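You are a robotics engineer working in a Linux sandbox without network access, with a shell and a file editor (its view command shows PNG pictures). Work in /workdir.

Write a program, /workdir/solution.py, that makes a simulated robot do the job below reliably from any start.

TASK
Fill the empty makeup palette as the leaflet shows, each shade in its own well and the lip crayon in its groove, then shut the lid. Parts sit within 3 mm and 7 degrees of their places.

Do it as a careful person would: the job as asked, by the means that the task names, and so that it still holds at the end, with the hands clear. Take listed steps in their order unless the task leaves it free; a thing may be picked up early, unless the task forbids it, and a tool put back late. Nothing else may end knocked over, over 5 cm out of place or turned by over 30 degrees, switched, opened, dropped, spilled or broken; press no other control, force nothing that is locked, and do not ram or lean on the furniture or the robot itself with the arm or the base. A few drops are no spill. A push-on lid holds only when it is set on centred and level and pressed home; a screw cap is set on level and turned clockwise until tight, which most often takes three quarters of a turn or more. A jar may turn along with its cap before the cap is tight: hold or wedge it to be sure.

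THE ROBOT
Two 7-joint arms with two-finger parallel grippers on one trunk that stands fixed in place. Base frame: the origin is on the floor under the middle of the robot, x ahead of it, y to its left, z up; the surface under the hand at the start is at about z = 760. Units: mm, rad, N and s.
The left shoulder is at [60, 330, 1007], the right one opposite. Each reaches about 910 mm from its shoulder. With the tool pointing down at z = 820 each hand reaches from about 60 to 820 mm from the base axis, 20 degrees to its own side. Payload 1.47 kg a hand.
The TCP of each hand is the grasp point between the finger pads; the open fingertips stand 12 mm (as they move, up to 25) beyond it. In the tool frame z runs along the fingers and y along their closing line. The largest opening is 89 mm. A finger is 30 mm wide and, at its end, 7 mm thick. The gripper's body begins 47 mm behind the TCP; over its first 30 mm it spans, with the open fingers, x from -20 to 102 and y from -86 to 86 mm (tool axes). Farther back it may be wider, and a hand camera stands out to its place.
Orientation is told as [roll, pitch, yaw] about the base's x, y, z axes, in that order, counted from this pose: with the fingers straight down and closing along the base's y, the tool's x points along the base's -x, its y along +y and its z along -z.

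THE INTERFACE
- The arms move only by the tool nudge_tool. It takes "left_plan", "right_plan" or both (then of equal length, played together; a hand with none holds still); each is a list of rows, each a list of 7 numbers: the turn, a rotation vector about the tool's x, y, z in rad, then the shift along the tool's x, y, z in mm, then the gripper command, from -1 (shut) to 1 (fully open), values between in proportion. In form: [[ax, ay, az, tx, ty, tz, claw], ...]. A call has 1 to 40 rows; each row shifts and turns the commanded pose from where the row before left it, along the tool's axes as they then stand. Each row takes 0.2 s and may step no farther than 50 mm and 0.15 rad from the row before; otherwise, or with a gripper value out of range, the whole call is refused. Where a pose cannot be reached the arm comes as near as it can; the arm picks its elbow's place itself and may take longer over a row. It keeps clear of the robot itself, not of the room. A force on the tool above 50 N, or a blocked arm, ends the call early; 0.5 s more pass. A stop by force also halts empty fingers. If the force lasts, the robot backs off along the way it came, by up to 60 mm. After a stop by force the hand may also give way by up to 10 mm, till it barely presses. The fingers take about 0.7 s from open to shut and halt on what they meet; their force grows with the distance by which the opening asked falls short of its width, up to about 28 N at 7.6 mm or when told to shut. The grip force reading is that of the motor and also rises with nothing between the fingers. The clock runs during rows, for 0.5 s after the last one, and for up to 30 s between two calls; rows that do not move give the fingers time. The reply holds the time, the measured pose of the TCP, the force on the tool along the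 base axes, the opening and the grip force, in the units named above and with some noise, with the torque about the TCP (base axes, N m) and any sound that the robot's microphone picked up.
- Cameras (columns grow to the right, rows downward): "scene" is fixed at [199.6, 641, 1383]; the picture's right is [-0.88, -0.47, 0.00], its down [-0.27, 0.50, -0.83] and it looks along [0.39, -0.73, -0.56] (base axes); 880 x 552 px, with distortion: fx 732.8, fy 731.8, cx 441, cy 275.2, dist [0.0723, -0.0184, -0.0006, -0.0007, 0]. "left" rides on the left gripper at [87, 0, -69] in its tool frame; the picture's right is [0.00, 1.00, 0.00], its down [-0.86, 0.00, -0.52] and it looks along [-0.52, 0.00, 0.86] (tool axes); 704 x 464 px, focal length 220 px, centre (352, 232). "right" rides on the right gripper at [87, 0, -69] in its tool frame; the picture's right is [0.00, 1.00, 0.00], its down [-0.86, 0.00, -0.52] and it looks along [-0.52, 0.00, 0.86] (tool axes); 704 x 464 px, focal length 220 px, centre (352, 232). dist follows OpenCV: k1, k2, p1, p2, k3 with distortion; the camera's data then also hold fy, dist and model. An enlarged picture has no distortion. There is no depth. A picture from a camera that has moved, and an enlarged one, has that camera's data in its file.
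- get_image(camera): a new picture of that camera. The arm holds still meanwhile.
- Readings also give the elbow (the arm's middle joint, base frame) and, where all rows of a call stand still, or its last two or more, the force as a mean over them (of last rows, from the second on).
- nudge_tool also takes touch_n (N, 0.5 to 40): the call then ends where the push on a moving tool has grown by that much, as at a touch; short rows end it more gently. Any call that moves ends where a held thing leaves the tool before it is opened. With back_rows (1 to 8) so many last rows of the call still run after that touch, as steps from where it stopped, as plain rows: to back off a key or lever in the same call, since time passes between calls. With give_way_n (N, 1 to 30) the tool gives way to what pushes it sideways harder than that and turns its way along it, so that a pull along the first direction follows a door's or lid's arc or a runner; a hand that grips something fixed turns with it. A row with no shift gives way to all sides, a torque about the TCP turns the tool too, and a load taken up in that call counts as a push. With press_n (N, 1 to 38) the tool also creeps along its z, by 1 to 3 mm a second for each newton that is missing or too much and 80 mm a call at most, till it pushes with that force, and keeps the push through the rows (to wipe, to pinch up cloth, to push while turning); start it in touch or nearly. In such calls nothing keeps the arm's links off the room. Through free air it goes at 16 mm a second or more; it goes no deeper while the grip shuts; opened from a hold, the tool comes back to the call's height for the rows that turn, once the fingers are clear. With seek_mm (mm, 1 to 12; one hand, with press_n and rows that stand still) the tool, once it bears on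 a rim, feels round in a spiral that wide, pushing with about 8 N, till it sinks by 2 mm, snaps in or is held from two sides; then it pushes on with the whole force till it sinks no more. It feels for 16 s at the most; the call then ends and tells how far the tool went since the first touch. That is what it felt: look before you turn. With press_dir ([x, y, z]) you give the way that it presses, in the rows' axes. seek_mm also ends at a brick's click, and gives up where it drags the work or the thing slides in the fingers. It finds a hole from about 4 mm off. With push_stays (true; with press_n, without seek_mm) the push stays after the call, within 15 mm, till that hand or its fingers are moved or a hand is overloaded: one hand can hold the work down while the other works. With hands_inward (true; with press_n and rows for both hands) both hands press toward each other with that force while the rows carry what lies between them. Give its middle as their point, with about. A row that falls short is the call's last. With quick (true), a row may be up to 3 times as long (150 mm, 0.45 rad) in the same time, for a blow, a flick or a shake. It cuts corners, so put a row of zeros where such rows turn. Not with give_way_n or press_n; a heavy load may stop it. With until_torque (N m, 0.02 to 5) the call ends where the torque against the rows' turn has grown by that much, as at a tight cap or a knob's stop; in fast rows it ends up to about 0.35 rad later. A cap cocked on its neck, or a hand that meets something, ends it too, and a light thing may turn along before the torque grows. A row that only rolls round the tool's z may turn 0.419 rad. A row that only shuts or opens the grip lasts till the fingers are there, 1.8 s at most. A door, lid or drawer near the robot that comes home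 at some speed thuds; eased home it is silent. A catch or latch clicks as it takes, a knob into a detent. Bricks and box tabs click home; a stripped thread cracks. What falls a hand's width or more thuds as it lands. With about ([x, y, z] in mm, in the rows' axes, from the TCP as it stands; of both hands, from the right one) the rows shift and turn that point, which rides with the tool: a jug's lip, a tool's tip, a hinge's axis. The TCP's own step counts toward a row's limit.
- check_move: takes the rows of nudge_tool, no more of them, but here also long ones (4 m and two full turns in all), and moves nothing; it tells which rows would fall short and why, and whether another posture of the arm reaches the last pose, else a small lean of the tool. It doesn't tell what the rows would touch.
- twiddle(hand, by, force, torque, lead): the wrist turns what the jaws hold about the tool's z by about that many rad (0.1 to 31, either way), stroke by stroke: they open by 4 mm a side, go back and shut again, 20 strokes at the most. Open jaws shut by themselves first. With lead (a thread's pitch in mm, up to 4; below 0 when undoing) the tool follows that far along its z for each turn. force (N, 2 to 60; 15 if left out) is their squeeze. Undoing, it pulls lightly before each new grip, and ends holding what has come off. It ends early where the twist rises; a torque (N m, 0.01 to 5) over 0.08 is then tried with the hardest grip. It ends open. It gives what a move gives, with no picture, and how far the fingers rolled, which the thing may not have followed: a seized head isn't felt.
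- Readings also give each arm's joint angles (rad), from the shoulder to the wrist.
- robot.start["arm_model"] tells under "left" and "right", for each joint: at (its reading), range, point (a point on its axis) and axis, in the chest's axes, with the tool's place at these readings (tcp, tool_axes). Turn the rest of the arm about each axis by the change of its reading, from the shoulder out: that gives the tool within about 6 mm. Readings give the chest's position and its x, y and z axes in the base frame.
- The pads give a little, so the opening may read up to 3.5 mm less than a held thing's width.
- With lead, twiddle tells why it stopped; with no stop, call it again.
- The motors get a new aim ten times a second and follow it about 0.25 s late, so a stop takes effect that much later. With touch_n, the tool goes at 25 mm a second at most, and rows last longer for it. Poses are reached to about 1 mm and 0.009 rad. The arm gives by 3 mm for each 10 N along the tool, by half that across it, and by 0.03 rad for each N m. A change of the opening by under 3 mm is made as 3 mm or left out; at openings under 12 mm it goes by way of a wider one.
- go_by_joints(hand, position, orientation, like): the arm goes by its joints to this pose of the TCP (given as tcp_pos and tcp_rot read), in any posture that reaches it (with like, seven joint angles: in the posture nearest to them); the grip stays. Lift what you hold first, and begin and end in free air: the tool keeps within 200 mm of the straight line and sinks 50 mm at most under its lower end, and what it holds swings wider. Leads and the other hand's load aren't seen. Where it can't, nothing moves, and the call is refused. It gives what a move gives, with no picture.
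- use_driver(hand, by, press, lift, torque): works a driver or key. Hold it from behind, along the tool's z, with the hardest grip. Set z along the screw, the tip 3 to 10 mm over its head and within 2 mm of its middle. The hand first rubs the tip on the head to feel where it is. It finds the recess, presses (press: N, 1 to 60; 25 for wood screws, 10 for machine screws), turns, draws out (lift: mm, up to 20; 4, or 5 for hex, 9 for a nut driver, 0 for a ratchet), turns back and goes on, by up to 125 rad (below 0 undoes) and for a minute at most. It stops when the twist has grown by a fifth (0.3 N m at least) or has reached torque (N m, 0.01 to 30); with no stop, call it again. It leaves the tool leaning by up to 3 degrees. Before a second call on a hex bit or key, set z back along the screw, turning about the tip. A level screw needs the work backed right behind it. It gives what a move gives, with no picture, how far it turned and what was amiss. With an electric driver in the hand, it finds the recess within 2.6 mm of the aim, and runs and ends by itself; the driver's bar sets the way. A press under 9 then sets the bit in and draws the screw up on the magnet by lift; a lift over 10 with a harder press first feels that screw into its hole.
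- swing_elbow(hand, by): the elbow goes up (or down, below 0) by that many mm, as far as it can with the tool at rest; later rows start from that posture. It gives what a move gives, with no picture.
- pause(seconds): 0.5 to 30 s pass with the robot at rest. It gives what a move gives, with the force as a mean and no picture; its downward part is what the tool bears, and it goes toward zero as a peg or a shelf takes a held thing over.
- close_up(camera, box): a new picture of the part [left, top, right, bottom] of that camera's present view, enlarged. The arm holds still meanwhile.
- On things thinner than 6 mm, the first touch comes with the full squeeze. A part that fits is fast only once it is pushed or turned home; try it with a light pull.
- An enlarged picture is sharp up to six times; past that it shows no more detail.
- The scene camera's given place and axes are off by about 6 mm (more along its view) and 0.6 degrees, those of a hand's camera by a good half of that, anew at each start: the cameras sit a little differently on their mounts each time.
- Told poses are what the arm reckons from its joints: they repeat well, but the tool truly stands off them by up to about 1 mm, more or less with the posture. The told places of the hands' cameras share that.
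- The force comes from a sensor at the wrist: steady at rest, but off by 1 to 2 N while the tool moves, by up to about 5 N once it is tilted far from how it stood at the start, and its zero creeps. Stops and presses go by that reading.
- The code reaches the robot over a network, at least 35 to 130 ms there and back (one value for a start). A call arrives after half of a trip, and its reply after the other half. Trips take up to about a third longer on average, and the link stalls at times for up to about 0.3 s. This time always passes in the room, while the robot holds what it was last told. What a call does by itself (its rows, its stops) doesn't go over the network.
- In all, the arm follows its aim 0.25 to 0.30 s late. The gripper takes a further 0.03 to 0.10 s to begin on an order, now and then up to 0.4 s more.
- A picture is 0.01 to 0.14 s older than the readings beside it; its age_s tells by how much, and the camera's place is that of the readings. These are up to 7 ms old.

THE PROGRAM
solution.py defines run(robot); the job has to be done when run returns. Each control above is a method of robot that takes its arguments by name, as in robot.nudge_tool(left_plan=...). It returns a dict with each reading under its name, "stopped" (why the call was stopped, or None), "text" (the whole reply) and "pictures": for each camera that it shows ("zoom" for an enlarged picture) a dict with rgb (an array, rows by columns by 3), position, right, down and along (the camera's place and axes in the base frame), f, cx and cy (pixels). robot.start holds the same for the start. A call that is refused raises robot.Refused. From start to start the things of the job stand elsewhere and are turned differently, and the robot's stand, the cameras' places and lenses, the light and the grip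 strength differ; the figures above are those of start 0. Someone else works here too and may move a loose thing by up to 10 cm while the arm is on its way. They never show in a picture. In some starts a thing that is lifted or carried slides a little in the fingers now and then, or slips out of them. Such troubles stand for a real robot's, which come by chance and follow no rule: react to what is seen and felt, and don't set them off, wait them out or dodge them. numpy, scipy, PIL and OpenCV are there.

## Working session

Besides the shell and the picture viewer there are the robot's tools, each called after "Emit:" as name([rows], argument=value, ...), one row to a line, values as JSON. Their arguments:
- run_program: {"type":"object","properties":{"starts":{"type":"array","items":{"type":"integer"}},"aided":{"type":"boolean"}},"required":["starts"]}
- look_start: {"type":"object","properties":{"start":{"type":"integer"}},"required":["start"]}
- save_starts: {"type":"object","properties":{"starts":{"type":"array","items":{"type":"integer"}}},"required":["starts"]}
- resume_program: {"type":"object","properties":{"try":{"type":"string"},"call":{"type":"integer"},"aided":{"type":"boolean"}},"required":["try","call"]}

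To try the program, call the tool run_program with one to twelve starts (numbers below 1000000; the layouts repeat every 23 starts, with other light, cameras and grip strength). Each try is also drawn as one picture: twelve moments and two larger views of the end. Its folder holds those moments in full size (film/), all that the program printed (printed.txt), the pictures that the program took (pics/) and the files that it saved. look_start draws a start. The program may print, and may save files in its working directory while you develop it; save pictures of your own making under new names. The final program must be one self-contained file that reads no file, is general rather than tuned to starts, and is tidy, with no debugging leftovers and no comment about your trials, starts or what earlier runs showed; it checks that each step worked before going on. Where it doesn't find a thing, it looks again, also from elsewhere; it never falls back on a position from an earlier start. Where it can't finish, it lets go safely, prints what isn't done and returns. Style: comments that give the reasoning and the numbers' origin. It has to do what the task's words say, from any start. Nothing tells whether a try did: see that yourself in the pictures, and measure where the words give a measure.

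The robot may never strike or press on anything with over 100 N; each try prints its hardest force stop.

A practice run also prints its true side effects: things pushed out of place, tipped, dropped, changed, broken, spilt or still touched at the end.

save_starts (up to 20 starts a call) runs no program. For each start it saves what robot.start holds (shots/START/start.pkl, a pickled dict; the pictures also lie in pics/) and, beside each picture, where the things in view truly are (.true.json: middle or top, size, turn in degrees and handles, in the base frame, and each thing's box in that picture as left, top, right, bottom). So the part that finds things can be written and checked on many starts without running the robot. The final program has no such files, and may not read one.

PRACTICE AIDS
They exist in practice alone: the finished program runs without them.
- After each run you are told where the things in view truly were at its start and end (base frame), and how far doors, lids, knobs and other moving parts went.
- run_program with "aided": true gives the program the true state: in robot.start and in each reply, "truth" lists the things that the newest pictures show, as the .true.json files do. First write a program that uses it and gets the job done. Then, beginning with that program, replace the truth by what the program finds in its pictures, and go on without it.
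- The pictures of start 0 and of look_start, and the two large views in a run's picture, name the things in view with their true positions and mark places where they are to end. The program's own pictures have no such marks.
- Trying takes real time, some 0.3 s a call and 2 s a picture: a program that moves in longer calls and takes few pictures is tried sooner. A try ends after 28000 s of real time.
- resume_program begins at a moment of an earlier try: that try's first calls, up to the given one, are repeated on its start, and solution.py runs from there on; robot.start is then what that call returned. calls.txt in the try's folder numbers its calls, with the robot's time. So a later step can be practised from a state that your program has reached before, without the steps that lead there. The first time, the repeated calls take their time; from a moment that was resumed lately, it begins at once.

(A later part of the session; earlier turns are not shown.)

```bash
cd /workdir; mkdir -p v; cat > mont.py <<'E'
import cv2,numpy as np,sys
def mont(ims,cols,scale=1.0):
    ims=[cv2.resize(i,None,fx=scale,fy=scale,interpolation=cv2.INTER_AREA if scale<1 else cv2.INTER_CUBIC) for i in ims]
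    h=max(i.shape[0] for i in ims); w=max(i.shape[1] for i in ims)
    rows=(len(ims)+cols-1)//cols
    out=np.zeros((rows*h,cols*w,3),np.uint8)
    for k,i in enumerate(ims):
        if i.ndim==2: i=cv2.cvtColor(i,cv2.COLOR_GRAY2BGR)
        out[(k//cols)*h:(k//cols)*h+i.shape[0],(k%cols)*w:(k%cols)*w+i.shape[1]]=i
    return out
E
python3 -c "
from mont import *
for j,rng in enumerate([range(0,6),range(6,12),range(12,18),range(18,23)]):
    ims=[]
    for s in rng:
        i=cv2.imread(f'shots/{s}/pics/000_scene.png'); cv2.putText(i,str(s),(10,40),0,1.3,(0,255,255),3); ims.append(i)
    cv2.imwrite(f'v/sc{j}.png',mont(ims,2,0.95))
"
python3 - <<'E'
import json,pickle
for s in range(23):
    th={}
    for c in ['scene','left','right']:
        for t in json.load(open(f'shots/{s}/pics/000_{c}.true.json'))['things']:
            th[(t['name'],tuple(t['centre']))]=t
    st=pickle.load(open(f'shots/{s}/start.pkl','rb'))
    print('==',s,st['left_tcp_pos'],st['left_tcp_rot'],st['right_tcp_pos'],st['right_tcp_rot'],st['chest position'],st['pictures']['scene']['position'],st['pictures']['left']['f'],st['pictures']['right']['f'])
    for k,t in sorted(th.items()):
        if 'refill case' in k[0] or 'board' in k[0] or 'crayon' in k[0]: print('  ',{a:b for a,b in t.items() if a not in('box','moves','shut_open')})
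    print('   ',[(k[0][0],[int(c) for c in k[1]],int(t['yaw']),t['tilt']) for k,t in sorted(th.items()) if k[0].endswith('refill')], set(tuple(t['size']) for k,t in th.items() if k[0].endswith('refill')), set(k[0] for k in th)-{'refill case','eyeshadow refill','blush refill','lip crayon','project board','refill case lid'})
E
```

```text
== 0 [341.5, 191.0, 1109.2] [-0.002, 0.0, -0.002] [431.1, -168.6, 1048.7] [-0.001, -0.002, -0.002] [-0.0, -0.1, 1007.0] [ 199.6  641.  1383. ] 220.3 220.3
   {'name': 'lip crayon', 'centre': [534.0, -250.0, 773.0], 'size': [95.0, 14.0, 14.0], 'yaw': -24.0, 'tilt': 0, 'foot_top_z': [766.0, 780.0]}
   {'name': 'project board', 'centre': [602.0, -20.0, 765.0], 'size': [540.0, 270.0, 11.0], 'yaw': -90.0, 'tilt': 0, 'foot_top_z': [760.0, 771.0]}
   {'name': 'refill case', 'centre': [637.0, -20.0, 773.0], 'size': [232.0, 128.0, 14.0], 'yaw': -90.0, 'tilt': 0, 'foot_top_z': [766.0, 780.0]}
   {'name': 'refill case lid', 'centre': [746.0, -20.0, 833.0], 'handles': [[781.0, -20.0, 892.0]], 'axis': [0.0, 1.0, 0.0], 'pivot': [703.0, -20.0, 780.0], 'now': 120.0}
    [('b', [458, -115, 771], -6, 14), ('b', [664, 268, 769], -123, 9), ('e', [468, 165, 773], 78, 0), ('e', [474, 98, 773], 76, 0), ('e', [528, -147, 773], 82, 0), ('e', [538, 15, 773], -64, 0), ('e', [570, 242, 773], 41, 0), ('e', [668, 156, 773], -16, 0), ('e', [721, -218, 773], -157, 0), ('e', [731, -293, 773], -73, 20)] {(30.0, 30.0, 14.0), (36.0, 36.0, 14.0)} set()
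== 1 [427.6, 176.5, 1072.9] [0.0, 0.0, 0.0] [438.7, -149.1, 1054.3] [0.0, -0.002, -0.002] [-0.1, 0.0, 1007.0] [ 372.2 -765.3 1430. ] 220.3 220.3
   {'name': 'lip crayon', 'centre': [525.0, -37.0, 773.0], 'size': [95.0, 14.0, 14.0], 'yaw': -75.0, 'tilt': 0, 'foot_top_z': [766.0, 780.0]}
   {'name': 'project board', 'centre': [652.0, -70.0, 765.0], 'size': [540.0, 270.0, 11.0], 'yaw': -90.0, 'tilt': 0, 'foot_top_z': [760.0, 771.0]}
   {'name': 'refill case', 'centre': [712.0, -55.0, 773.0], 'size': [232.0, 128.0, 14.0], 'yaw': 89.0, 'tilt': 0, 'foot_top_z': [766.0, 780.0]}
   {'name': 'refill case lid', 'centre': [603.0, -53.0, 833.0], 'handles': [[568.0, -53.0, 892.0]], 'axis': [-0.02, -1.0, 0.0], 'pivot': [646.0, -54.0, 780.0], 'now': 120.0}
    [('b', [621, -273, 773], -76, 0), ('b', [719, 168, 773], -11, 0), ('e', [541, -282, 773], 40, 0), ('e', [543, -218, 773], -49, 0), ('e', [567, 154, 773], -117, 0), ('e', [579, 70, 773], 146, 0), ('e', [597, -344, 772], -149, 16), ('e', [600, 220, 767], -74, 0), ('e', [667, 142, 773], 88, 0), ('e', [773, -347, 771], -54, 14)] {(30.0, 30.0, 14.0), (36.0, 36.0, 14.0)} {'bangle'}
== 2 [427.9, 319.7, 1057.6] [0.0, -0.002, 0.002] [449.7, -107.2, 1005.8] [0.002, 0.002, -0.002] [0.1, -0.0, 1007.0] [ 238.   135.6 1691.4] 220.3 220.3
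   {'name': 'lip crayon', 'centre': [371.0, -110.0, 773.0], 'size': [95.0, 14.0, 14.0], 'yaw': -123.0, 'tilt': 0, 'foot_top_z': [766.0, 780.0]}
   {'name': 'project board', 'centre': [502.0, 80.0, 765.0], 'size': [540.0, 270.0, 11.0], 'yaw': -90.0, 'tilt': 0, 'foot_top_z': [760.0, 771.0]}
   {'name': 'refill case', 'centre': [537.0, 80.0, 773.0], 'size': [232.0, 128.0, 14.0], 'yaw': -90.0, 'tilt': 0, 'foot_top_z': [766.0, 780.0]}
   {'name': 'refill case lid', 'centre': [646.0, 80.0, 833.0], 'handles': [[681.0, 80.0, 892.0]], 'axis': [0.0, 1.0, 0.0], 'pivot': [603.0, 80.0, 780.0], 'now': 120.0}
    [('b', [372, 73, 773], -105, 0), ('b', [560, 366, 770], -135, 11), ('e', [380, 234, 773], -65, 0), ('e', [397, 138, 773], 83, 0), ('e', [419, -6, 773], 25, 0), ('e', [466, 292, 773], -127, 0), ('e', [478, -176, 773], -173, 0), ('e', [528, -142, 773], -47, 0), ('e', [538, 300, 773], 0, 0), ('e', [607, -139, 773], 98, 0)] {(30.0, 30.0, 14.0), (36.0, 36.0, 14.0)} {'swatch card', 'bangle'}
== 3 [397.2, 237.4, 1041.0] [0.0, 0.0, 0.0] [374.3, -114.5, 1101.0] [0.002, 0.0, 0.0] [-0.0, -0.2, 1007.1] [ 298.8 -660.3 1375.2] 220.3 220.3
   {'name': 'lip crayon', 'centre': [475.0, 94.0, 773.0], 'size': [95.0, 14.0, 14.0], 'yaw': -93.0, 'tilt': 0, 'foot_top_z': [766.0, 780.0]}
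   {'name': 'project board', 'centre': [602.0, 30.0, 765.0], 'size': [540.0, 270.0, 11.0], 'yaw': -90.0, 'tilt': 0, 'foot_top_z': [760.0, 771.0]}
   {'name': 'refill case', 'centre': [637.0, 30.0, 773.0], 'size': [232.0, 128.0, 14.0], 'yaw': -90.0, 'tilt': 0, 'foot_top_z': [766.0, 780.0]}
    [('b', [531, 174, 773], 167, 0), ('b', [715, -134, 773], 7, 0), ('e', [457, -83, 771], 58, 13), ('e', [461, 209, 772], -117, 15), ('e', [484, -132, 773], -89, 0), ('e', [502, 271, 773], -82, 0), ('e', [521, -211, 773], -138, 0), ('e', [587, -259, 770], 38, 9), ('e', [641, 218, 773], -1, 0), ('e', [680, 278, 773], -112, 0)] {(30.0, 30.0, 14.0), (36.0, 36.0, 14.0)} {'bangle'}
== 4 [434.0, 161.2, 1064.3] [0.0, -0.002, -0.002] [348.4, -178.2, 1104.7] [0.001, 0.0, 0.0] [0.2, -0.0, 1007.1] [ 218.4 -526.4 1580.3] 220.3 220.3
   {'name': 'lip crayon', 'centre': [547.0, -70.0, 773.0], 'size': [95.0, 14.0, 14.0], 'yaw': -90.0, 'tilt': 0, 'foot_top_z': [766.0, 780.0]}
   {'name': 'project board', 'centre': [652.0, -70.0, 765.0], 'size': [540.0, 270.0, 11.0], 'yaw': -90.0, 'tilt': 0, 'foot_top_z': [760.0, 771.0]}
   {'name': 'refill case', 'centre': [714.0, -75.0, 773.0], 'size': [232.0, 128.0, 14.0], 'yaw': 92.0, 'tilt': 0, 'foot_top_z': [766.0, 780.0]}
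   {'name': 'refill case lid', 'centre': [605.0, -78.0, 833.0], 'handles': [[570.0, -79.0, 892.0]], 'axis': [0.03, -1.0, 0.0], 'pivot': [648.0, -77.0, 780.0], 'now': 120.0}
    [('b', [567, -162, 773], -127, 0), ('b', [694, 177, 773], -152, 0), ('e', [509, -247, 771], 152, 14), ('e', [535, -305, 773], 145, 0), ('e', [544, 155, 773], -58, 0), ('e', [587, 36, 773], -148, 0), ('e', [613, -348, 771], 51, 13), ('e', [645, 103, 773], -63, 0), ('e', [693, -280, 773], 172, 0), ('e', [708, 103, 773], -159, 0)] {(30.0, 30.0, 14.0), (36.0, 36.0, 14.0)} {'bangle'}
== 5 [371.9, 123.1, 1075.9] [0.0, 0.0, 0.0] [345.0, -184.8, 1111.4] [0.0, 0.0, 0.0] [0.0, 0.1, 1006.9] [   58.3 -1016.9  1515.7] 220.3 220.3
   {'name': 'lip crayon', 'centre': [368.0, 38.0, 773.0], 'size': [95.0, 14.0, 14.0], 'yaw': -78.0, 'tilt': 0, 'foot_top_z': [766.0, 780.0]}
   {'name': 'project board', 'centre': [502.0, -70.0, 765.0], 'size': [540.0, 270.0, 11.0], 'yaw': -90.0, 'tilt': 0, 'foot_top_z': [760.0, 771.0]}
   {'name': 'refill case', 'centre': [537.0, -70.0, 773.0], 'size': [232.0, 128.0, 14.0], 'yaw': -90.0, 'tilt': 0, 'foot_top_z': [766.0, 780.0]}
   {'name': 'refill case lid', 'centre': [646.0, -70.0, 833.0], 'handles': [[681.0, -70.0, 892.0]], 'axis': [0.0, 1.0, 0.0], 'pivot': [603.0, -70.0, 780.0], 'now': 120.0}
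    [('b', [551, -245, 773], -11, 0), ('b', [578, 188, 773], -163, 0), ('e', [372, -250, 773], 174, 0), ('e', [412, 161, 773], -123, 0), ('e', [420, -5, 773], 155, 0), ('e', [444, -291, 773], 95, 0), ('e', [463, -359, 767], -8, 0), ('e', [472, 220, 767], 77, 0), ('e', [560, 129, 773], 87, 0), ('e', [604, -324, 773], 101, 0)] {(30.0, 30.0, 14.0), (36.0, 36.0, 14.0)} {'bangle'}
== 6 [450.6, 106.3, 1027.5] [0.0, 0.0, 0.0] [470.7, -306.3, 1043.1] [0.0, 0.0, 0.0] [-0.0, -0.1, 1006.9] [ 210.8  814.  1605.4] 220.3 220.3
   {'name': 'lip crayon', 'centre': [526.0, -65.0, 773.0], 'size': [95.0, 14.0, 14.0], 'yaw': 114.0, 'tilt': 0, 'foot_top_z': [766.0, 780.0]}
   {'name': 'project board', 'centre': [602.0, -120.0, 765.0], 'size': [540.0, 270.0, 11.0], 'yaw': -90.0, 'tilt': 0, 'foot_top_z': [760.0, 771.0]}
   {'name': 'refill case', 'centre': [637.0, -120.0, 773.0], 'size': [232.0, 128.0, 14.0], 'yaw': -90.0, 'tilt': 0, 'foot_top_z': [766.0, 780.0]}
   {'name': 'refill case lid', 'centre': [746.0, -120.0, 833.0], 'handles': [[781.0, -120.0, 892.0]], 'axis': [0.0, 1.0, 0.0], 'pivot': [703.0, -120.0, 780.0], 'now': 120.0}
    [('b', [477, 141, 773], 105, 0), ('b', [576, -398, 771], -159, 15), ('e', [472, -252, 773], 97, 0), ('e', [478, 24, 773], -100, 0), ('e', [488, -354, 773], 145, 0), ('e', [535, -178, 773], 13, 0), ('e', [550, 87, 773], -106, 0), ('e', [663, 135, 773], 102, 0), ('e', [681, -363, 773], -48, 0), ('e', [686, 73, 773], 11, 0)] {(30.0, 30.0, 14.0), (36.0, 36.0, 14.0)} {'bangle'}
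== 7 [402.4, 229.0, 1051.7] [0.002, 0.0, 0.0] [440.2, -142.1, 1029.1] [-0.002, 0.002, 0.0] [0.1, -0.1, 1007.0] [  49.   281.7 2041. ] 220.3 220.3
   {'name': 'lip crayon', 'centre': [397.0, 30.0, 773.0], 'size': [95.0, 14.0, 14.0], 'yaw': -90.0, 'tilt': 0, 'foot_top_z': [766.0, 780.0]}
   {'name': 'project board', 'centre': [502.0, 30.0, 765.0], 'size': [540.0, 270.0, 11.0], 'yaw': -90.0, 'tilt': 0, 'foot_top_z': [760.0, 771.0]}
   {'name': 'refill case', 'centre': [537.0, 30.0, 773.0], 'size': [232.0, 128.0, 14.0], 'yaw': -90.0, 'tilt': 0, 'foot_top_z': [766.0, 780.0]}
   {'name': 'refill case lid', 'centre': [646.0, 30.0, 833.0], 'handles': [[681.0, 30.0, 892.0]], 'axis': [0.0, 1.0, 0.0], 'pivot': [603.0, 30.0, 780.0], 'now': 120.0}
    [('b', [435, 175, 773], 142, 0), ('b', [593, -197, 773], -176, 0), ('e', [353, -133, 770], -87, 13), ('e', [372, -191, 773], -148, 0), ('e', [372, 239, 773], 73, 0), ('e', [392, 116, 773], 144, 0), ('e', [423, 287, 773], -79, 0), ('e', [439, -40, 773], 168, 0), ('e', [468, -204, 773], 99, 0), ('e', [507, 307, 771], -101, 16)] {(30.0, 30.0, 14.0), (36.0, 36.0, 14.0)} {'bangle', 'palette leaflet'}
== 8 [499.5, 100.7, 1029.6] [0.0, -0.004, -0.002] [476.3, -322.6, 1012.2] [0.0, 0.0, -0.002] [-0.1, -0.0, 1007.0] [ 188.8  793.5 1576. ] 220.3 220.3
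   {'name': 'lip crayon', 'centre': [487.0, -21.0, 773.0], 'size': [95.0, 14.0, 14.0], 'yaw': 44.0, 'tilt': 0, 'foot_top_z': [766.0, 780.0]}
   {'name': 'project board', 'centre': [602.0, -120.0, 765.0], 'size': [540.0, 270.0, 11.0], 'yaw': -90.0, 'tilt': 0, 'foot_top_z': [760.0, 771.0]}
   {'name': 'refill case', 'centre': [637.0, -120.0, 773.0], 'size': [232.0, 128.0, 14.0], 'yaw': -90.0, 'tilt': 0, 'foot_top_z': [766.0, 780.0]}
   {'name': 'refill case lid', 'centre': [746.0, -120.0, 833.0], 'handles': [[781.0, -120.0, 892.0]], 'axis': [0.0, 1.0, 0.0], 'pivot': [703.0, -120.0, 780.0], 'now': 120.0}
    [('b', [615, -356, 773], 71, 0), ('b', [692, 115, 773], -90, 0), ('e', [476, 104, 773], -163, 0), ('e', [492, -212, 773], 98, 0), ('e', [499, -400, 771], 49, 12), ('e', [509, -349, 773], 89, 0), ('e', [541, -160, 773], -171, 0), ('e', [549, 171, 767], 158, 0), ('e', [557, -289, 773], -125, 0), ('e', [640, 169, 770], 51, 9)] {(30.0, 30.0, 14.0), (36.0, 36.0, 14.0)} {'bangle', 'palette leaflet'}
== 9 [400.7, 231.6, 1107.4] [0.0, 0.002, 0.0] [460.8, -49.7, 1034.8] [0.001, -0.002, -0.002] [0.1, -0.1, 1006.9] [ 380.9  675.  1488.7] 220.3 220.3
   {'name': 'lip crayon', 'centre': [524.0, 43.0, 773.0], 'size': [95.0, 14.0, 14.0], 'yaw': 77.0, 'tilt': 68, 'foot_top_z': [764.0, 782.0]}
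   {'name': 'project board', 'centre': [602.0, 80.0, 765.0], 'size': [540.0, 270.0, 11.0], 'yaw': -90.0, 'tilt': 0, 'foot_top_z': [760.0, 771.0]}
   {'name': 'refill case', 'centre': [637.0, 80.0, 773.0], 'size': [232.0, 128.0, 14.0], 'yaw': -90.0, 'tilt': 0, 'foot_top_z': [766.0, 780.0]}
   {'name': 'refill case lid', 'centre': [746.0, 80.0, 833.0], 'handles': [[781.0, 80.0, 892.0]], 'axis': [0.0, 1.0, 0.0], 'pivot': [703.0, 80.0, 780.0], 'now': 120.0}
    [('b', [462, -101, 772], 144, 18), ('b', [462, 243, 772], 42, 17), ('e', [464, 62, 772], 104, 20), ('e', [494, 318, 773], -99, 0), ('e', [518, 171, 773], -65, 0), ('e', [548, -205, 770], 48, 10), ('e', [584, -95, 773], -29, 0), ('e', [620, 232, 773], 18, 0), ('e', [694, -180, 773], 31, 0), ('e', [719, 323, 773], -162, 0)] {(30.0, 30.0, 14.0), (36.0, 36.0, 14.0)} set()
== 10 [403.6, 281.5, 1044.9] [0.0, 0.0, 0.0] [443.5, -133.3, 1044.9] [0.0, -0.002, 0.0] [-0.0, -0.1, 1006.8] [ 155.4 1024.  1528. ] 220.3 220.3
   {'name': 'lip crayon', 'centre': [457.0, 120.0, 773.0], 'size': [95.0, 14.0, 14.0], 'yaw': 81.0, 'tilt': 0, 'foot_top_z': [766.0, 780.0]}
   {'name': 'project board', 'centre': [552.0, 30.0, 765.0], 'size': [540.0, 270.0, 11.0], 'yaw': -90.0, 'tilt': 0, 'foot_top_z': [760.0, 771.0]}
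   {'name': 'refill case', 'centre': [587.0, 30.0, 773.0], 'size': [232.0, 128.0, 14.0], 'yaw': -90.0, 'tilt': 0, 'foot_top_z': [766.0, 780.0]}
   {'name': 'refill case lid', 'centre': [696.0, 30.0, 833.0], 'handles': [[731.0, 30.0, 892.0]], 'axis': [0.0, 1.0, 0.0], 'pivot': [653.0, 30.0, 780.0], 'now': 120.0}
    [('b', [408, 222, 771], -76, 15), ('b', [434, -138, 773], 124, 0), ('e', [404, 59, 770], 89, 14), ('e', [461, 228, 773], -169, 0), ('e', [494, -21, 773], -92, 0), ('e', [508, -229, 773], -61, 0), ('e', [518, 284, 773], 27, 0), ('e', [635, -163, 773], 124, 0), ('e', [659, -239, 773], 75, 0), ('e', [668, 201, 773], 13, 0)] {(30.0, 30.0, 14.0), (36.0, 36.0, 14.0)} {'bangle'}
== 11 [375.9, 109.8, 1083.7] [0.0, 0.0, -0.002] [431.3, -169.7, 1032.5] [0.0, 0.0, -0.002] [0.2, -0.2, 1007.1] [  140.8 -1006.4  1515.4] 220.3 220.3
   {'name': 'lip crayon', 'centre': [497.0, -70.0, 773.0], 'size': [95.0, 14.0, 14.0], 'yaw': -90.0, 'tilt': 0, 'foot_top_z': [766.0, 780.0]}
   {'name': 'project board', 'centre': [602.0, -70.0, 765.0], 'size': [540.0, 270.0, 11.0], 'yaw': -90.0, 'tilt': 0, 'foot_top_z': [760.0, 771.0]}
   {'name': 'refill case', 'centre': [637.0, -70.0, 773.0], 'size': [232.0, 128.0, 14.0], 'yaw': -90.0, 'tilt': 0, 'foot_top_z': [766.0, 780.0]}
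   {'name': 'refill case lid', 'centre': [746.0, -70.0, 833.0], 'handles': [[781.0, -70.0, 892.0]], 'axis': [0.0, 1.0, 0.0], 'pivot': [703.0, -70.0, 780.0], 'now': 120.0}
    [('b', [480, -297, 773], 92, 0), ('b', [505, 83, 773], -131, 0), ('e', [479, 199, 773], -151, 0), ('e', [515, -157, 773], 143, 0), ('e', [534, -322, 773], 65, 0), ('e', [564, 96, 773], -143, 0), ('e', [588, -358, 770], -111, 13), ('e', [641, 85, 773], -154, 0), ('e', [650, -264, 773], -22, 0), ('e', [656, 171, 773], 10, 0)] {(30.0, 30.0, 14.0), (36.0, 36.0, 14.0)} set()
== 12 [414.6, 206.3, 1052.5] [0.0, 0.0, 0.0] [438.2, -250.7, 1088.9] [0.002, 0.0, 0.0] [-0.3, 0.0, 1007.0] [ 432.3  562.8 1477.8] 220.3 220.3
   {'name': 'lip crayon', 'centre': [578.0, -113.0, 773.0], 'size': [95.0, 14.0, 14.0], 'yaw': 107.0, 'tilt': 0, 'foot_top_z': [766.0, 780.0]}
   {'name': 'project board', 'centre': [652.0, -70.0, 765.0], 'size': [540.0, 270.0, 11.0], 'yaw': -90.0, 'tilt': 0, 'foot_top_z': [760.0, 771.0]}
   {'name': 'refill case', 'centre': [687.0, -70.0, 773.0], 'size': [232.0, 128.0, 14.0], 'yaw': -90.0, 'tilt': 0, 'foot_top_z': [766.0, 780.0]}
    [('b', [628, -360, 767], 5, 0), ('b', [677, 203, 772], -5, 20), ('e', [512, -222, 772], 16, 17), ('e', [514, -163, 772], 35, 17), ('e', [553, 36, 773], 55, 0), ('e', [562, -295, 773], 147, 0), ('e', [627, 149, 773], -118, 0), ('e', [664, -257, 773], 127, 0), ('e', [718, 145, 773], -127, 0), ('e', [738, 221, 769], -55, 7)] {(30.0, 30.0, 14.0), (36.0, 36.0, 14.0)} set()
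== 13 [413.4, 208.0, 1076.8] [0.0, 0.0, 0.0] [434.6, -159.1, 1043.9] [0.0, 0.0, 0.0] [0.1, -0.1, 1007.1] [ 211.6 -970.3 1644.9] 220.3 220.3
   {'name': 'lip crayon', 'centre': [568.0, -88.0, 773.0], 'size': [95.0, 14.0, 14.0], 'yaw': -49.0, 'tilt': 0, 'foot_top_z': [766.0, 780.0]}
   {'name': 'project board', 'centre': [644.0, -63.0, 765.0], 'size': [540.0, 270.0, 11.0], 'yaw': -89.0, 'tilt': 0, 'foot_top_z': [760.0, 771.0]}
   {'name': 'refill case', 'centre': [679.0, -63.0, 773.0], 'size': [232.0, 128.0, 14.0], 'yaw': -89.0, 'tilt': 0, 'foot_top_z': [766.0, 780.0]}
   {'name': 'refill case lid', 'centre': [788.0, -61.0, 833.0], 'handles': [[823.0, -60.0, 892.0]], 'axis': [-0.01, 1.0, 0.0], 'pivot': [745.0, -62.0, 780.0], 'now': 120.0}
    [('b', [603, 219, 770], -112, 12), ('b', [679, -249, 773], 92, 0), ('e', [522, -265, 773], 104, 0), ('e', [531, 35, 773], 176, 0), ('e', [573, -290, 773], 161, 0), ('e', [578, 116, 773], -162, 0), ('e', [688, 178, 773], 7, 0), ('e', [731, -232, 773], -147, 0), ('e', [756, 179, 773], -67, 0), ('e', [773, -318, 773], 140, 0)] {(30.0, 30.0, 14.0), (36.0, 36.0, 14.0)} {'bangle'}
== 14 [387.8, 252.7, 1111.2] [0.0, -0.002, 0.0] [448.7, -113.0, 1030.8] [0.0, 0.0, 0.0] [0.0, 0.0, 1006.9] [-1.0000e+00  1.0477e+03  2.0558e+03] 220.3 220.3
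   {'name': 'lip crayon', 'centre': [497.0, 80.0, 773.0], 'size': [95.0, 14.0, 14.0], 'yaw': -90.0, 'tilt': 0, 'foot_top_z': [766.0, 780.0]}
   {'name': 'project board', 'centre': [602.0, 80.0, 765.0], 'size': [540.0, 270.0, 11.0], 'yaw': -90.0, 'tilt': 0, 'foot_top_z': [760.0, 771.0]}
   {'name': 'refill case', 'centre': [637.0, 80.0, 773.0], 'size': [232.0, 128.0, 14.0], 'yaw': -90.0, 'tilt': 0, 'foot_top_z': [766.0, 780.0]}
   {'name': 'refill case lid', 'centre': [746.0, 80.0, 833.0], 'handles': [[781.0, 80.0, 892.0]], 'axis': [0.0, 1.0, 0.0], 'pivot': [703.0, 80.0, 780.0], 'now': 120.0}
    [('b', [477, -22, 773], -81, 0), ('b', [630, 252, 773], 135, 0), ('e', [477, -154, 773], -152, 0), ('e', [501, 234, 773], 146, 0), ('e', [503, 292, 773], 138, 0), ('e', [535, -157, 773], -96, 0), ('e', [565, 245, 773], -143, 0), ('e', [686, -159, 773], -103, 0), ('e', [692, 248, 773], -90, 0), ('e', [725, -209, 767], 12, 0)] {(30.0, 30.0, 14.0), (36.0, 36.0, 14.0)} set()
== 15 [368.6, 130.8, 1090.0] [0.002, 0.0, 0.0] [438.8, -148.5, 1004.4] [-0.002, -0.003, 0.001] [-0.1, -0.0, 1006.8] [ 161.5  703.1 1841.2] 220.3 220.3
   {'name': 'lip crayon', 'centre': [528.0, -236.0, 773.0], 'size': [95.0, 14.0, 14.0], 'yaw': -96.0, 'tilt': 0, 'foot_top_z': [766.0, 780.0]}
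   {'name': 'project board', 'centre': [552.0, -20.0, 765.0], 'size': [540.0, 270.0, 11.0], 'yaw': -90.0, 'tilt': 0, 'foot_top_z': [760.0, 771.0]}
   {'name': 'refill case', 'centre': [587.0, -20.0, 773.0], 'size': [232.0, 128.0, 14.0], 'yaw': -90.0, 'tilt': 0, 'foot_top_z': [766.0, 780.0]}
   {'name': 'refill case lid', 'centre': [696.0, -20.0, 833.0], 'handles': [[731.0, -20.0, 892.0]], 'axis': [0.0, 1.0, 0.0], 'pivot': [653.0, -20.0, 780.0], 'now': 120.0}
    [('b', [432, 185, 773], -4, 0), ('b', [649, -193, 773], 128, 0), ('e', [422, -132, 773], -108, 0), ('e', [430, 106, 773], 149, 0), ('e', [435, -258, 773], -136, 0), ('e', [473, -155, 773], -87, 0), ('e', [582, 183, 773], -87, 0), ('e', [584, 263, 770], 7, 13), ('e', [627, -309, 770], -26, 13), ('e', [660, 179, 773], 179, 0)] {(30.0, 30.0, 14.0), (36.0, 36.0, 14.0)} {'palette leaflet'}
== 16 [407.3, 219.9, 1083.4] [0.002, -0.001, 0.0] [386.6, -64.0, 1085.4] [0.002, -0.001, -0.002] [-0.0, 0.1, 1006.8] [ -65.3 -715.7 2195.2] 220.3 220.3
   {'name': 'lip crayon', 'centre': [452.0, 104.0, 773.0], 'size': [95.0, 14.0, 14.0], 'yaw': -40.0, 'tilt': 0, 'foot_top_z': [766.0, 780.0]}
   {'name': 'project board', 'centre': [552.0, 30.0, 765.0], 'size': [540.0, 270.0, 11.0], 'yaw': -90.0, 'tilt': 0, 'foot_top_z': [760.0, 771.0]}
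   {'name': 'refill case', 'centre': [587.0, 30.0, 773.0], 'size': [232.0, 128.0, 14.0], 'yaw': -90.0, 'tilt': 0, 'foot_top_z': [766.0, 780.0]}
   {'name': 'refill case lid', 'centre': [696.0, 30.0, 833.0], 'handles': [[731.0, 30.0, 892.0]], 'axis': [0.0, 1.0, 0.0], 'pivot': [653.0, 30.0, 780.0], 'now': 120.0}
    [('b', [425, 277, 773], -52, 0), ('b', [435, -195, 773], -22, 0), ('e', [439, -57, 773], 160, 0), ('e', [487, 14, 773], -88, 0), ('e', [494, 229, 773], 143, 0), ('e', [516, -209, 773], -11, 0), ('e', [529, 315, 770], -56, 10), ('e', [533, -150, 773], 58, 0), ('e', [593, -132, 773], -170, 0), ('e', [647, 281, 773], -46, 0)] {(30.0, 30.0, 14.0), (36.0, 36.0, 14.0)} {'bangle'}
== 17 [384.2, 76.0, 1065.8] [0.0, 0.0, 0.0] [394.2, -242.1, 1045.8] [0.002, -0.002, 0.0] [-0.2, 0.0, 1007.0] [  32.9  693.4 1651.2] 220.3 220.3
   {'name': 'lip crayon', 'centre': [512.0, -224.0, 773.0], 'size': [95.0, 14.0, 14.0], 'yaw': -4.0, 'tilt': 0, 'foot_top_z': [766.0, 780.0]}
   {'name': 'project board', 'centre': [600.0, -68.0, 765.0], 'size': [540.0, 270.0, 11.0], 'yaw': -90.0, 'tilt': 0, 'foot_top_z': [760.0, 771.0]}
   {'name': 'refill case', 'centre': [635.0, -68.0, 773.0], 'size': [232.0, 128.0, 14.0], 'yaw': -90.0, 'tilt': 0, 'foot_top_z': [766.0, 780.0]}
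   {'name': 'refill case lid', 'centre': [743.0, -69.0, 833.0], 'handles': [[779.0, -69.0, 892.0]], 'axis': [0.01, 1.0, 0.0], 'pivot': [701.0, -68.0, 780.0], 'now': 120.0}
    [('b', [475, 37, 773], -73, 0), ('b', [670, 172, 773], -86, 0), ('e', [529, -317, 773], 3, 0), ('e', [530, 144, 773], 113, 0), ('e', [532, 51, 773], 24, 0), ('e', [535, -169, 773], 47, 0), ('e', [599, -287, 773], 151, 0), ('e', [620, -235, 773], -74, 0), ('e', [678, 107, 773], -14, 0), ('e', [690, -228, 773], 169, 0)] {(30.0, 30.0, 14.0), (36.0, 36.0, 14.0)} set()
== 18 [384.5, 75.3, 1104.6] [0.0, 0.0, 0.0] [347.5, -180.8, 1108.4] [0.0, 0.0, 0.0] [-0.1, -0.1, 1007.0] [ 245.4 -863.1 1363.1] 220.3 220.3
   {'name': 'lip crayon', 'centre': [422.0, -228.0, 773.0], 'size': [95.0, 14.0, 14.0], 'yaw': -86.0, 'tilt': 0, 'foot_top_z': [766.0, 780.0]}
   {'name': 'project board', 'centre': [552.0, -101.0, 765.0], 'size': [540.0, 270.0, 11.0], 'yaw': -90.0, 'tilt': 0, 'foot_top_z': [760.0, 771.0]}
   {'name': 'refill case', 'centre': [608.0, -108.0, 773.0], 'size': [232.0, 128.0, 14.0], 'yaw': 89.0, 'tilt': 0, 'foot_top_z': [766.0, 780.0]}
   {'name': 'refill case lid', 'centre': [500.0, -106.0, 833.0], 'handles': [[464.0, -105.0, 892.0]], 'axis': [-0.02, -1.0, 0.0], 'pivot': [542.0, -107.0, 780.0], 'now': 120.0}
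    [('b', [424, -109, 773], -178, 0), ('b', [488, 64, 773], -132, 0), ('e', [413, 60, 772], 133, 15), ('e', [436, 1, 773], 167, 0), ('e', [479, 136, 773], 131, 0), ('e', [486, -361, 773], 180, 0), ('e', [505, -254, 773], 18, 0), ('e', [545, 83, 773], -173, 0), ('e', [642, -269, 773], -90, 0), ('e', [657, -402, 767], -41, 0)] {(30.0, 30.0, 14.0), (36.0, 36.0, 14.0)} {'bangle'}
== 19 [369.3, 129.4, 1094.5] [0.0, 0.0, -0.002] [445.2, -210.3, 1104.1] [0.0, 0.0, -0.002] [-0.1, 0.1, 1007.0] [ 331.7  415.7 1621.8] 220.3 220.3
   {'name': 'lip crayon', 'centre': [464.0, -134.0, 773.0], 'size': [95.0, 14.0, 14.0], 'yaw': 30.0, 'tilt': 0, 'foot_top_z': [766.0, 780.0]}
   {'name': 'project board', 'centre': [552.0, -70.0, 765.0], 'size': [540.0, 270.0, 11.0], 'yaw': -90.0, 'tilt': 0, 'foot_top_z': [760.0, 771.0]}
   {'name': 'refill case', 'centre': [587.0, -70.0, 773.0], 'size': [232.0, 128.0, 14.0], 'yaw': -90.0, 'tilt': 0, 'foot_top_z': [766.0, 780.0]}
   {'name': 'refill case lid', 'centre': [696.0, -70.0, 833.0], 'handles': [[731.0, -70.0, 892.0]], 'axis': [0.0, 1.0, 0.0], 'pivot': [653.0, -70.0, 780.0], 'now': 120.0}
    [('b', [638, 193, 773], 117, 0), ('b', [690, -333, 772], 148, 21), ('e', [406, 77, 770], -82, 14), ('e', [460, 14, 773], -148, 0), ('e', [465, 185, 773], 163, 0), ('e', [470, -66, 773], 103, 0), ('e', [496, -274, 773], -18, 0), ('e', [505, -221, 773], -155, 0), ('e', [507, 89, 773], 42, 0), ('e', [523, 207, 771], -87, 18)] {(30.0, 30.0, 14.0), (36.0, 36.0, 14.0)} set()
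== 20 [423.2, 187.2, 1014.5] [0.0, 0.0, 0.0] [421.2, -192.1, 1087.2] [-0.002, 0.0, -0.002] [-0.1, -0.0, 1007.0] [ 148.3 -840.4 1690.4] 220.3 220.3
   {'name': 'lip crayon', 'centre': [692.0, -178.0, 773.0], 'size': [95.0, 14.0, 14.0], 'yaw': -162.0, 'tilt': 0, 'foot_top_z': [766.0, 780.0]}
   {'name': 'project board', 'centre': [602.0, -20.0, 765.0], 'size': [540.0, 270.0, 11.0], 'yaw': -90.0, 'tilt': 0, 'foot_top_z': [760.0, 771.0]}
   {'name': 'refill case', 'centre': [637.0, -20.0, 773.0], 'size': [232.0, 128.0, 14.0], 'yaw': -90.0, 'tilt': 0, 'foot_top_z': [766.0, 780.0]}
   {'name': 'refill case lid', 'centre': [746.0, -20.0, 833.0], 'handles': [[781.0, -20.0, 892.0]], 'axis': [0.0, 1.0, 0.0], 'pivot': [703.0, -20.0, 780.0], 'now': 120.0}
    [('b', [487, 96, 773], 75, 0), ('b', [629, 148, 773], -68, 0), ('e', [458, 244, 771], 17, 14), ('e', [507, -192, 773], 170, 0), ('e', [530, 234, 773], -159, 0), ('e', [544, 150, 773], 46, 0), ('e', [559, -270, 773], 156, 0), ('e', [597, -170, 773], 71, 0), ('e', [613, 227, 773], -123, 0), ('e', [726, -247, 773], -29, 0)] {(30.0, 30.0, 14.0), (36.0, 36.0, 14.0)} {'bangle'}
== 21 [478.0, 260.0, 1022.7] [0.002, 0.0, -0.002] [371.5, -123.9, 1094.6] [0.0, 0.0, 0.0] [-0.0, -0.1, 1007.1] [ 200.2   97.5 1733.9] 220.3 220.3
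   {'name': 'lip crayon', 'centre': [447.0, -72.0, 773.0], 'size': [95.0, 14.0, 14.0], 'yaw': 117.0, 'tilt': 0, 'foot_top_z': [766.0, 780.0]}
   {'name': 'project board', 'centre': [552.0, 30.0, 765.0], 'size': [540.0, 270.0, 11.0], 'yaw': -90.0, 'tilt': 0, 'foot_top_z': [760.0, 771.0]}
   {'name': 'refill case', 'centre': [587.0, 30.0, 773.0], 'size': [232.0, 128.0, 14.0], 'yaw': -90.0, 'tilt': 0, 'foot_top_z': [766.0, 780.0]}
   {'name': 'refill case lid', 'centre': [696.0, 30.0, 833.0], 'handles': [[731.0, 30.0, 892.0]], 'axis': [0.0, 1.0, 0.0], 'pivot': [653.0, 30.0, 780.0], 'now': 120.0}
    [('b', [492, 303, 772], 108, 20), ('b', [583, -172, 773], -2, 0), ('e', [440, 151, 773], 7, 0), ('e', [459, -208, 773], 4, 0), ('e', [484, 30, 773], -18, 0), ('e', [493, 225, 773], 137, 0), ('e', [581, 306, 771], -103, 17), ('e', [585, 200, 773], 52, 0), ('e', [618, -230, 773], 115, 0), ('e', [676, -244, 772], -32, 16)] {(30.0, 30.0, 14.0), (36.0, 36.0, 14.0)} {'bangle', 'palette leaflet'}
== 22 [366.4, 137.4, 1107.7] [-0.002, 0.0, -0.003] [430.7, -168.1, 1049.1] [0.0, 0.0, 0.0] [-0.0, 0.1, 1007.1] [ 301.   641.1 1412.9] 220.3 220.3
   {'name': 'lip crayon', 'centre': [551.0, -215.0, 773.0], 'size': [95.0, 14.0, 14.0], 'yaw': 129.0, 'tilt': 0, 'foot_top_z': [766.0, 780.0]}
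   {'name': 'project board', 'centre': [552.0, -20.0, 765.0], 'size': [540.0, 270.0, 11.0], 'yaw': -90.0, 'tilt': 0, 'foot_top_z': [760.0, 771.0]}
   {'name': 'refill case', 'centre': [587.0, -20.0, 773.0], 'size': [232.0, 128.0, 14.0], 'yaw': -90.0, 'tilt': 0, 'foot_top_z': [766.0, 780.0]}
   {'name': 'refill case lid', 'centre': [696.0, -20.0, 833.0], 'handles': [[731.0, -20.0, 892.0]], 'axis': [0.0, 1.0, 0.0], 'pivot': [653.0, -20.0, 780.0], 'now': 120.0}
    [('b', [433, 64, 773], -159, 0), ('b', [663, -169, 773], 81, 0), ('e', [419, -161, 773], -95, 0), ('e', [423, 135, 773], 18, 0), ('e', [461, 204, 773], -168, 0), ('e', [492, -129, 773], 95, 0), ('e', [534, 196, 773], -122, 0), ('e', [621, -283, 773], 110, 0), ('e', [634, 198, 773], -105, 0), ('e', [682, -311, 767], -116, 0)] {(30.0, 30.0, 14.0), (36.0, 36.0, 14.0)} set()
```

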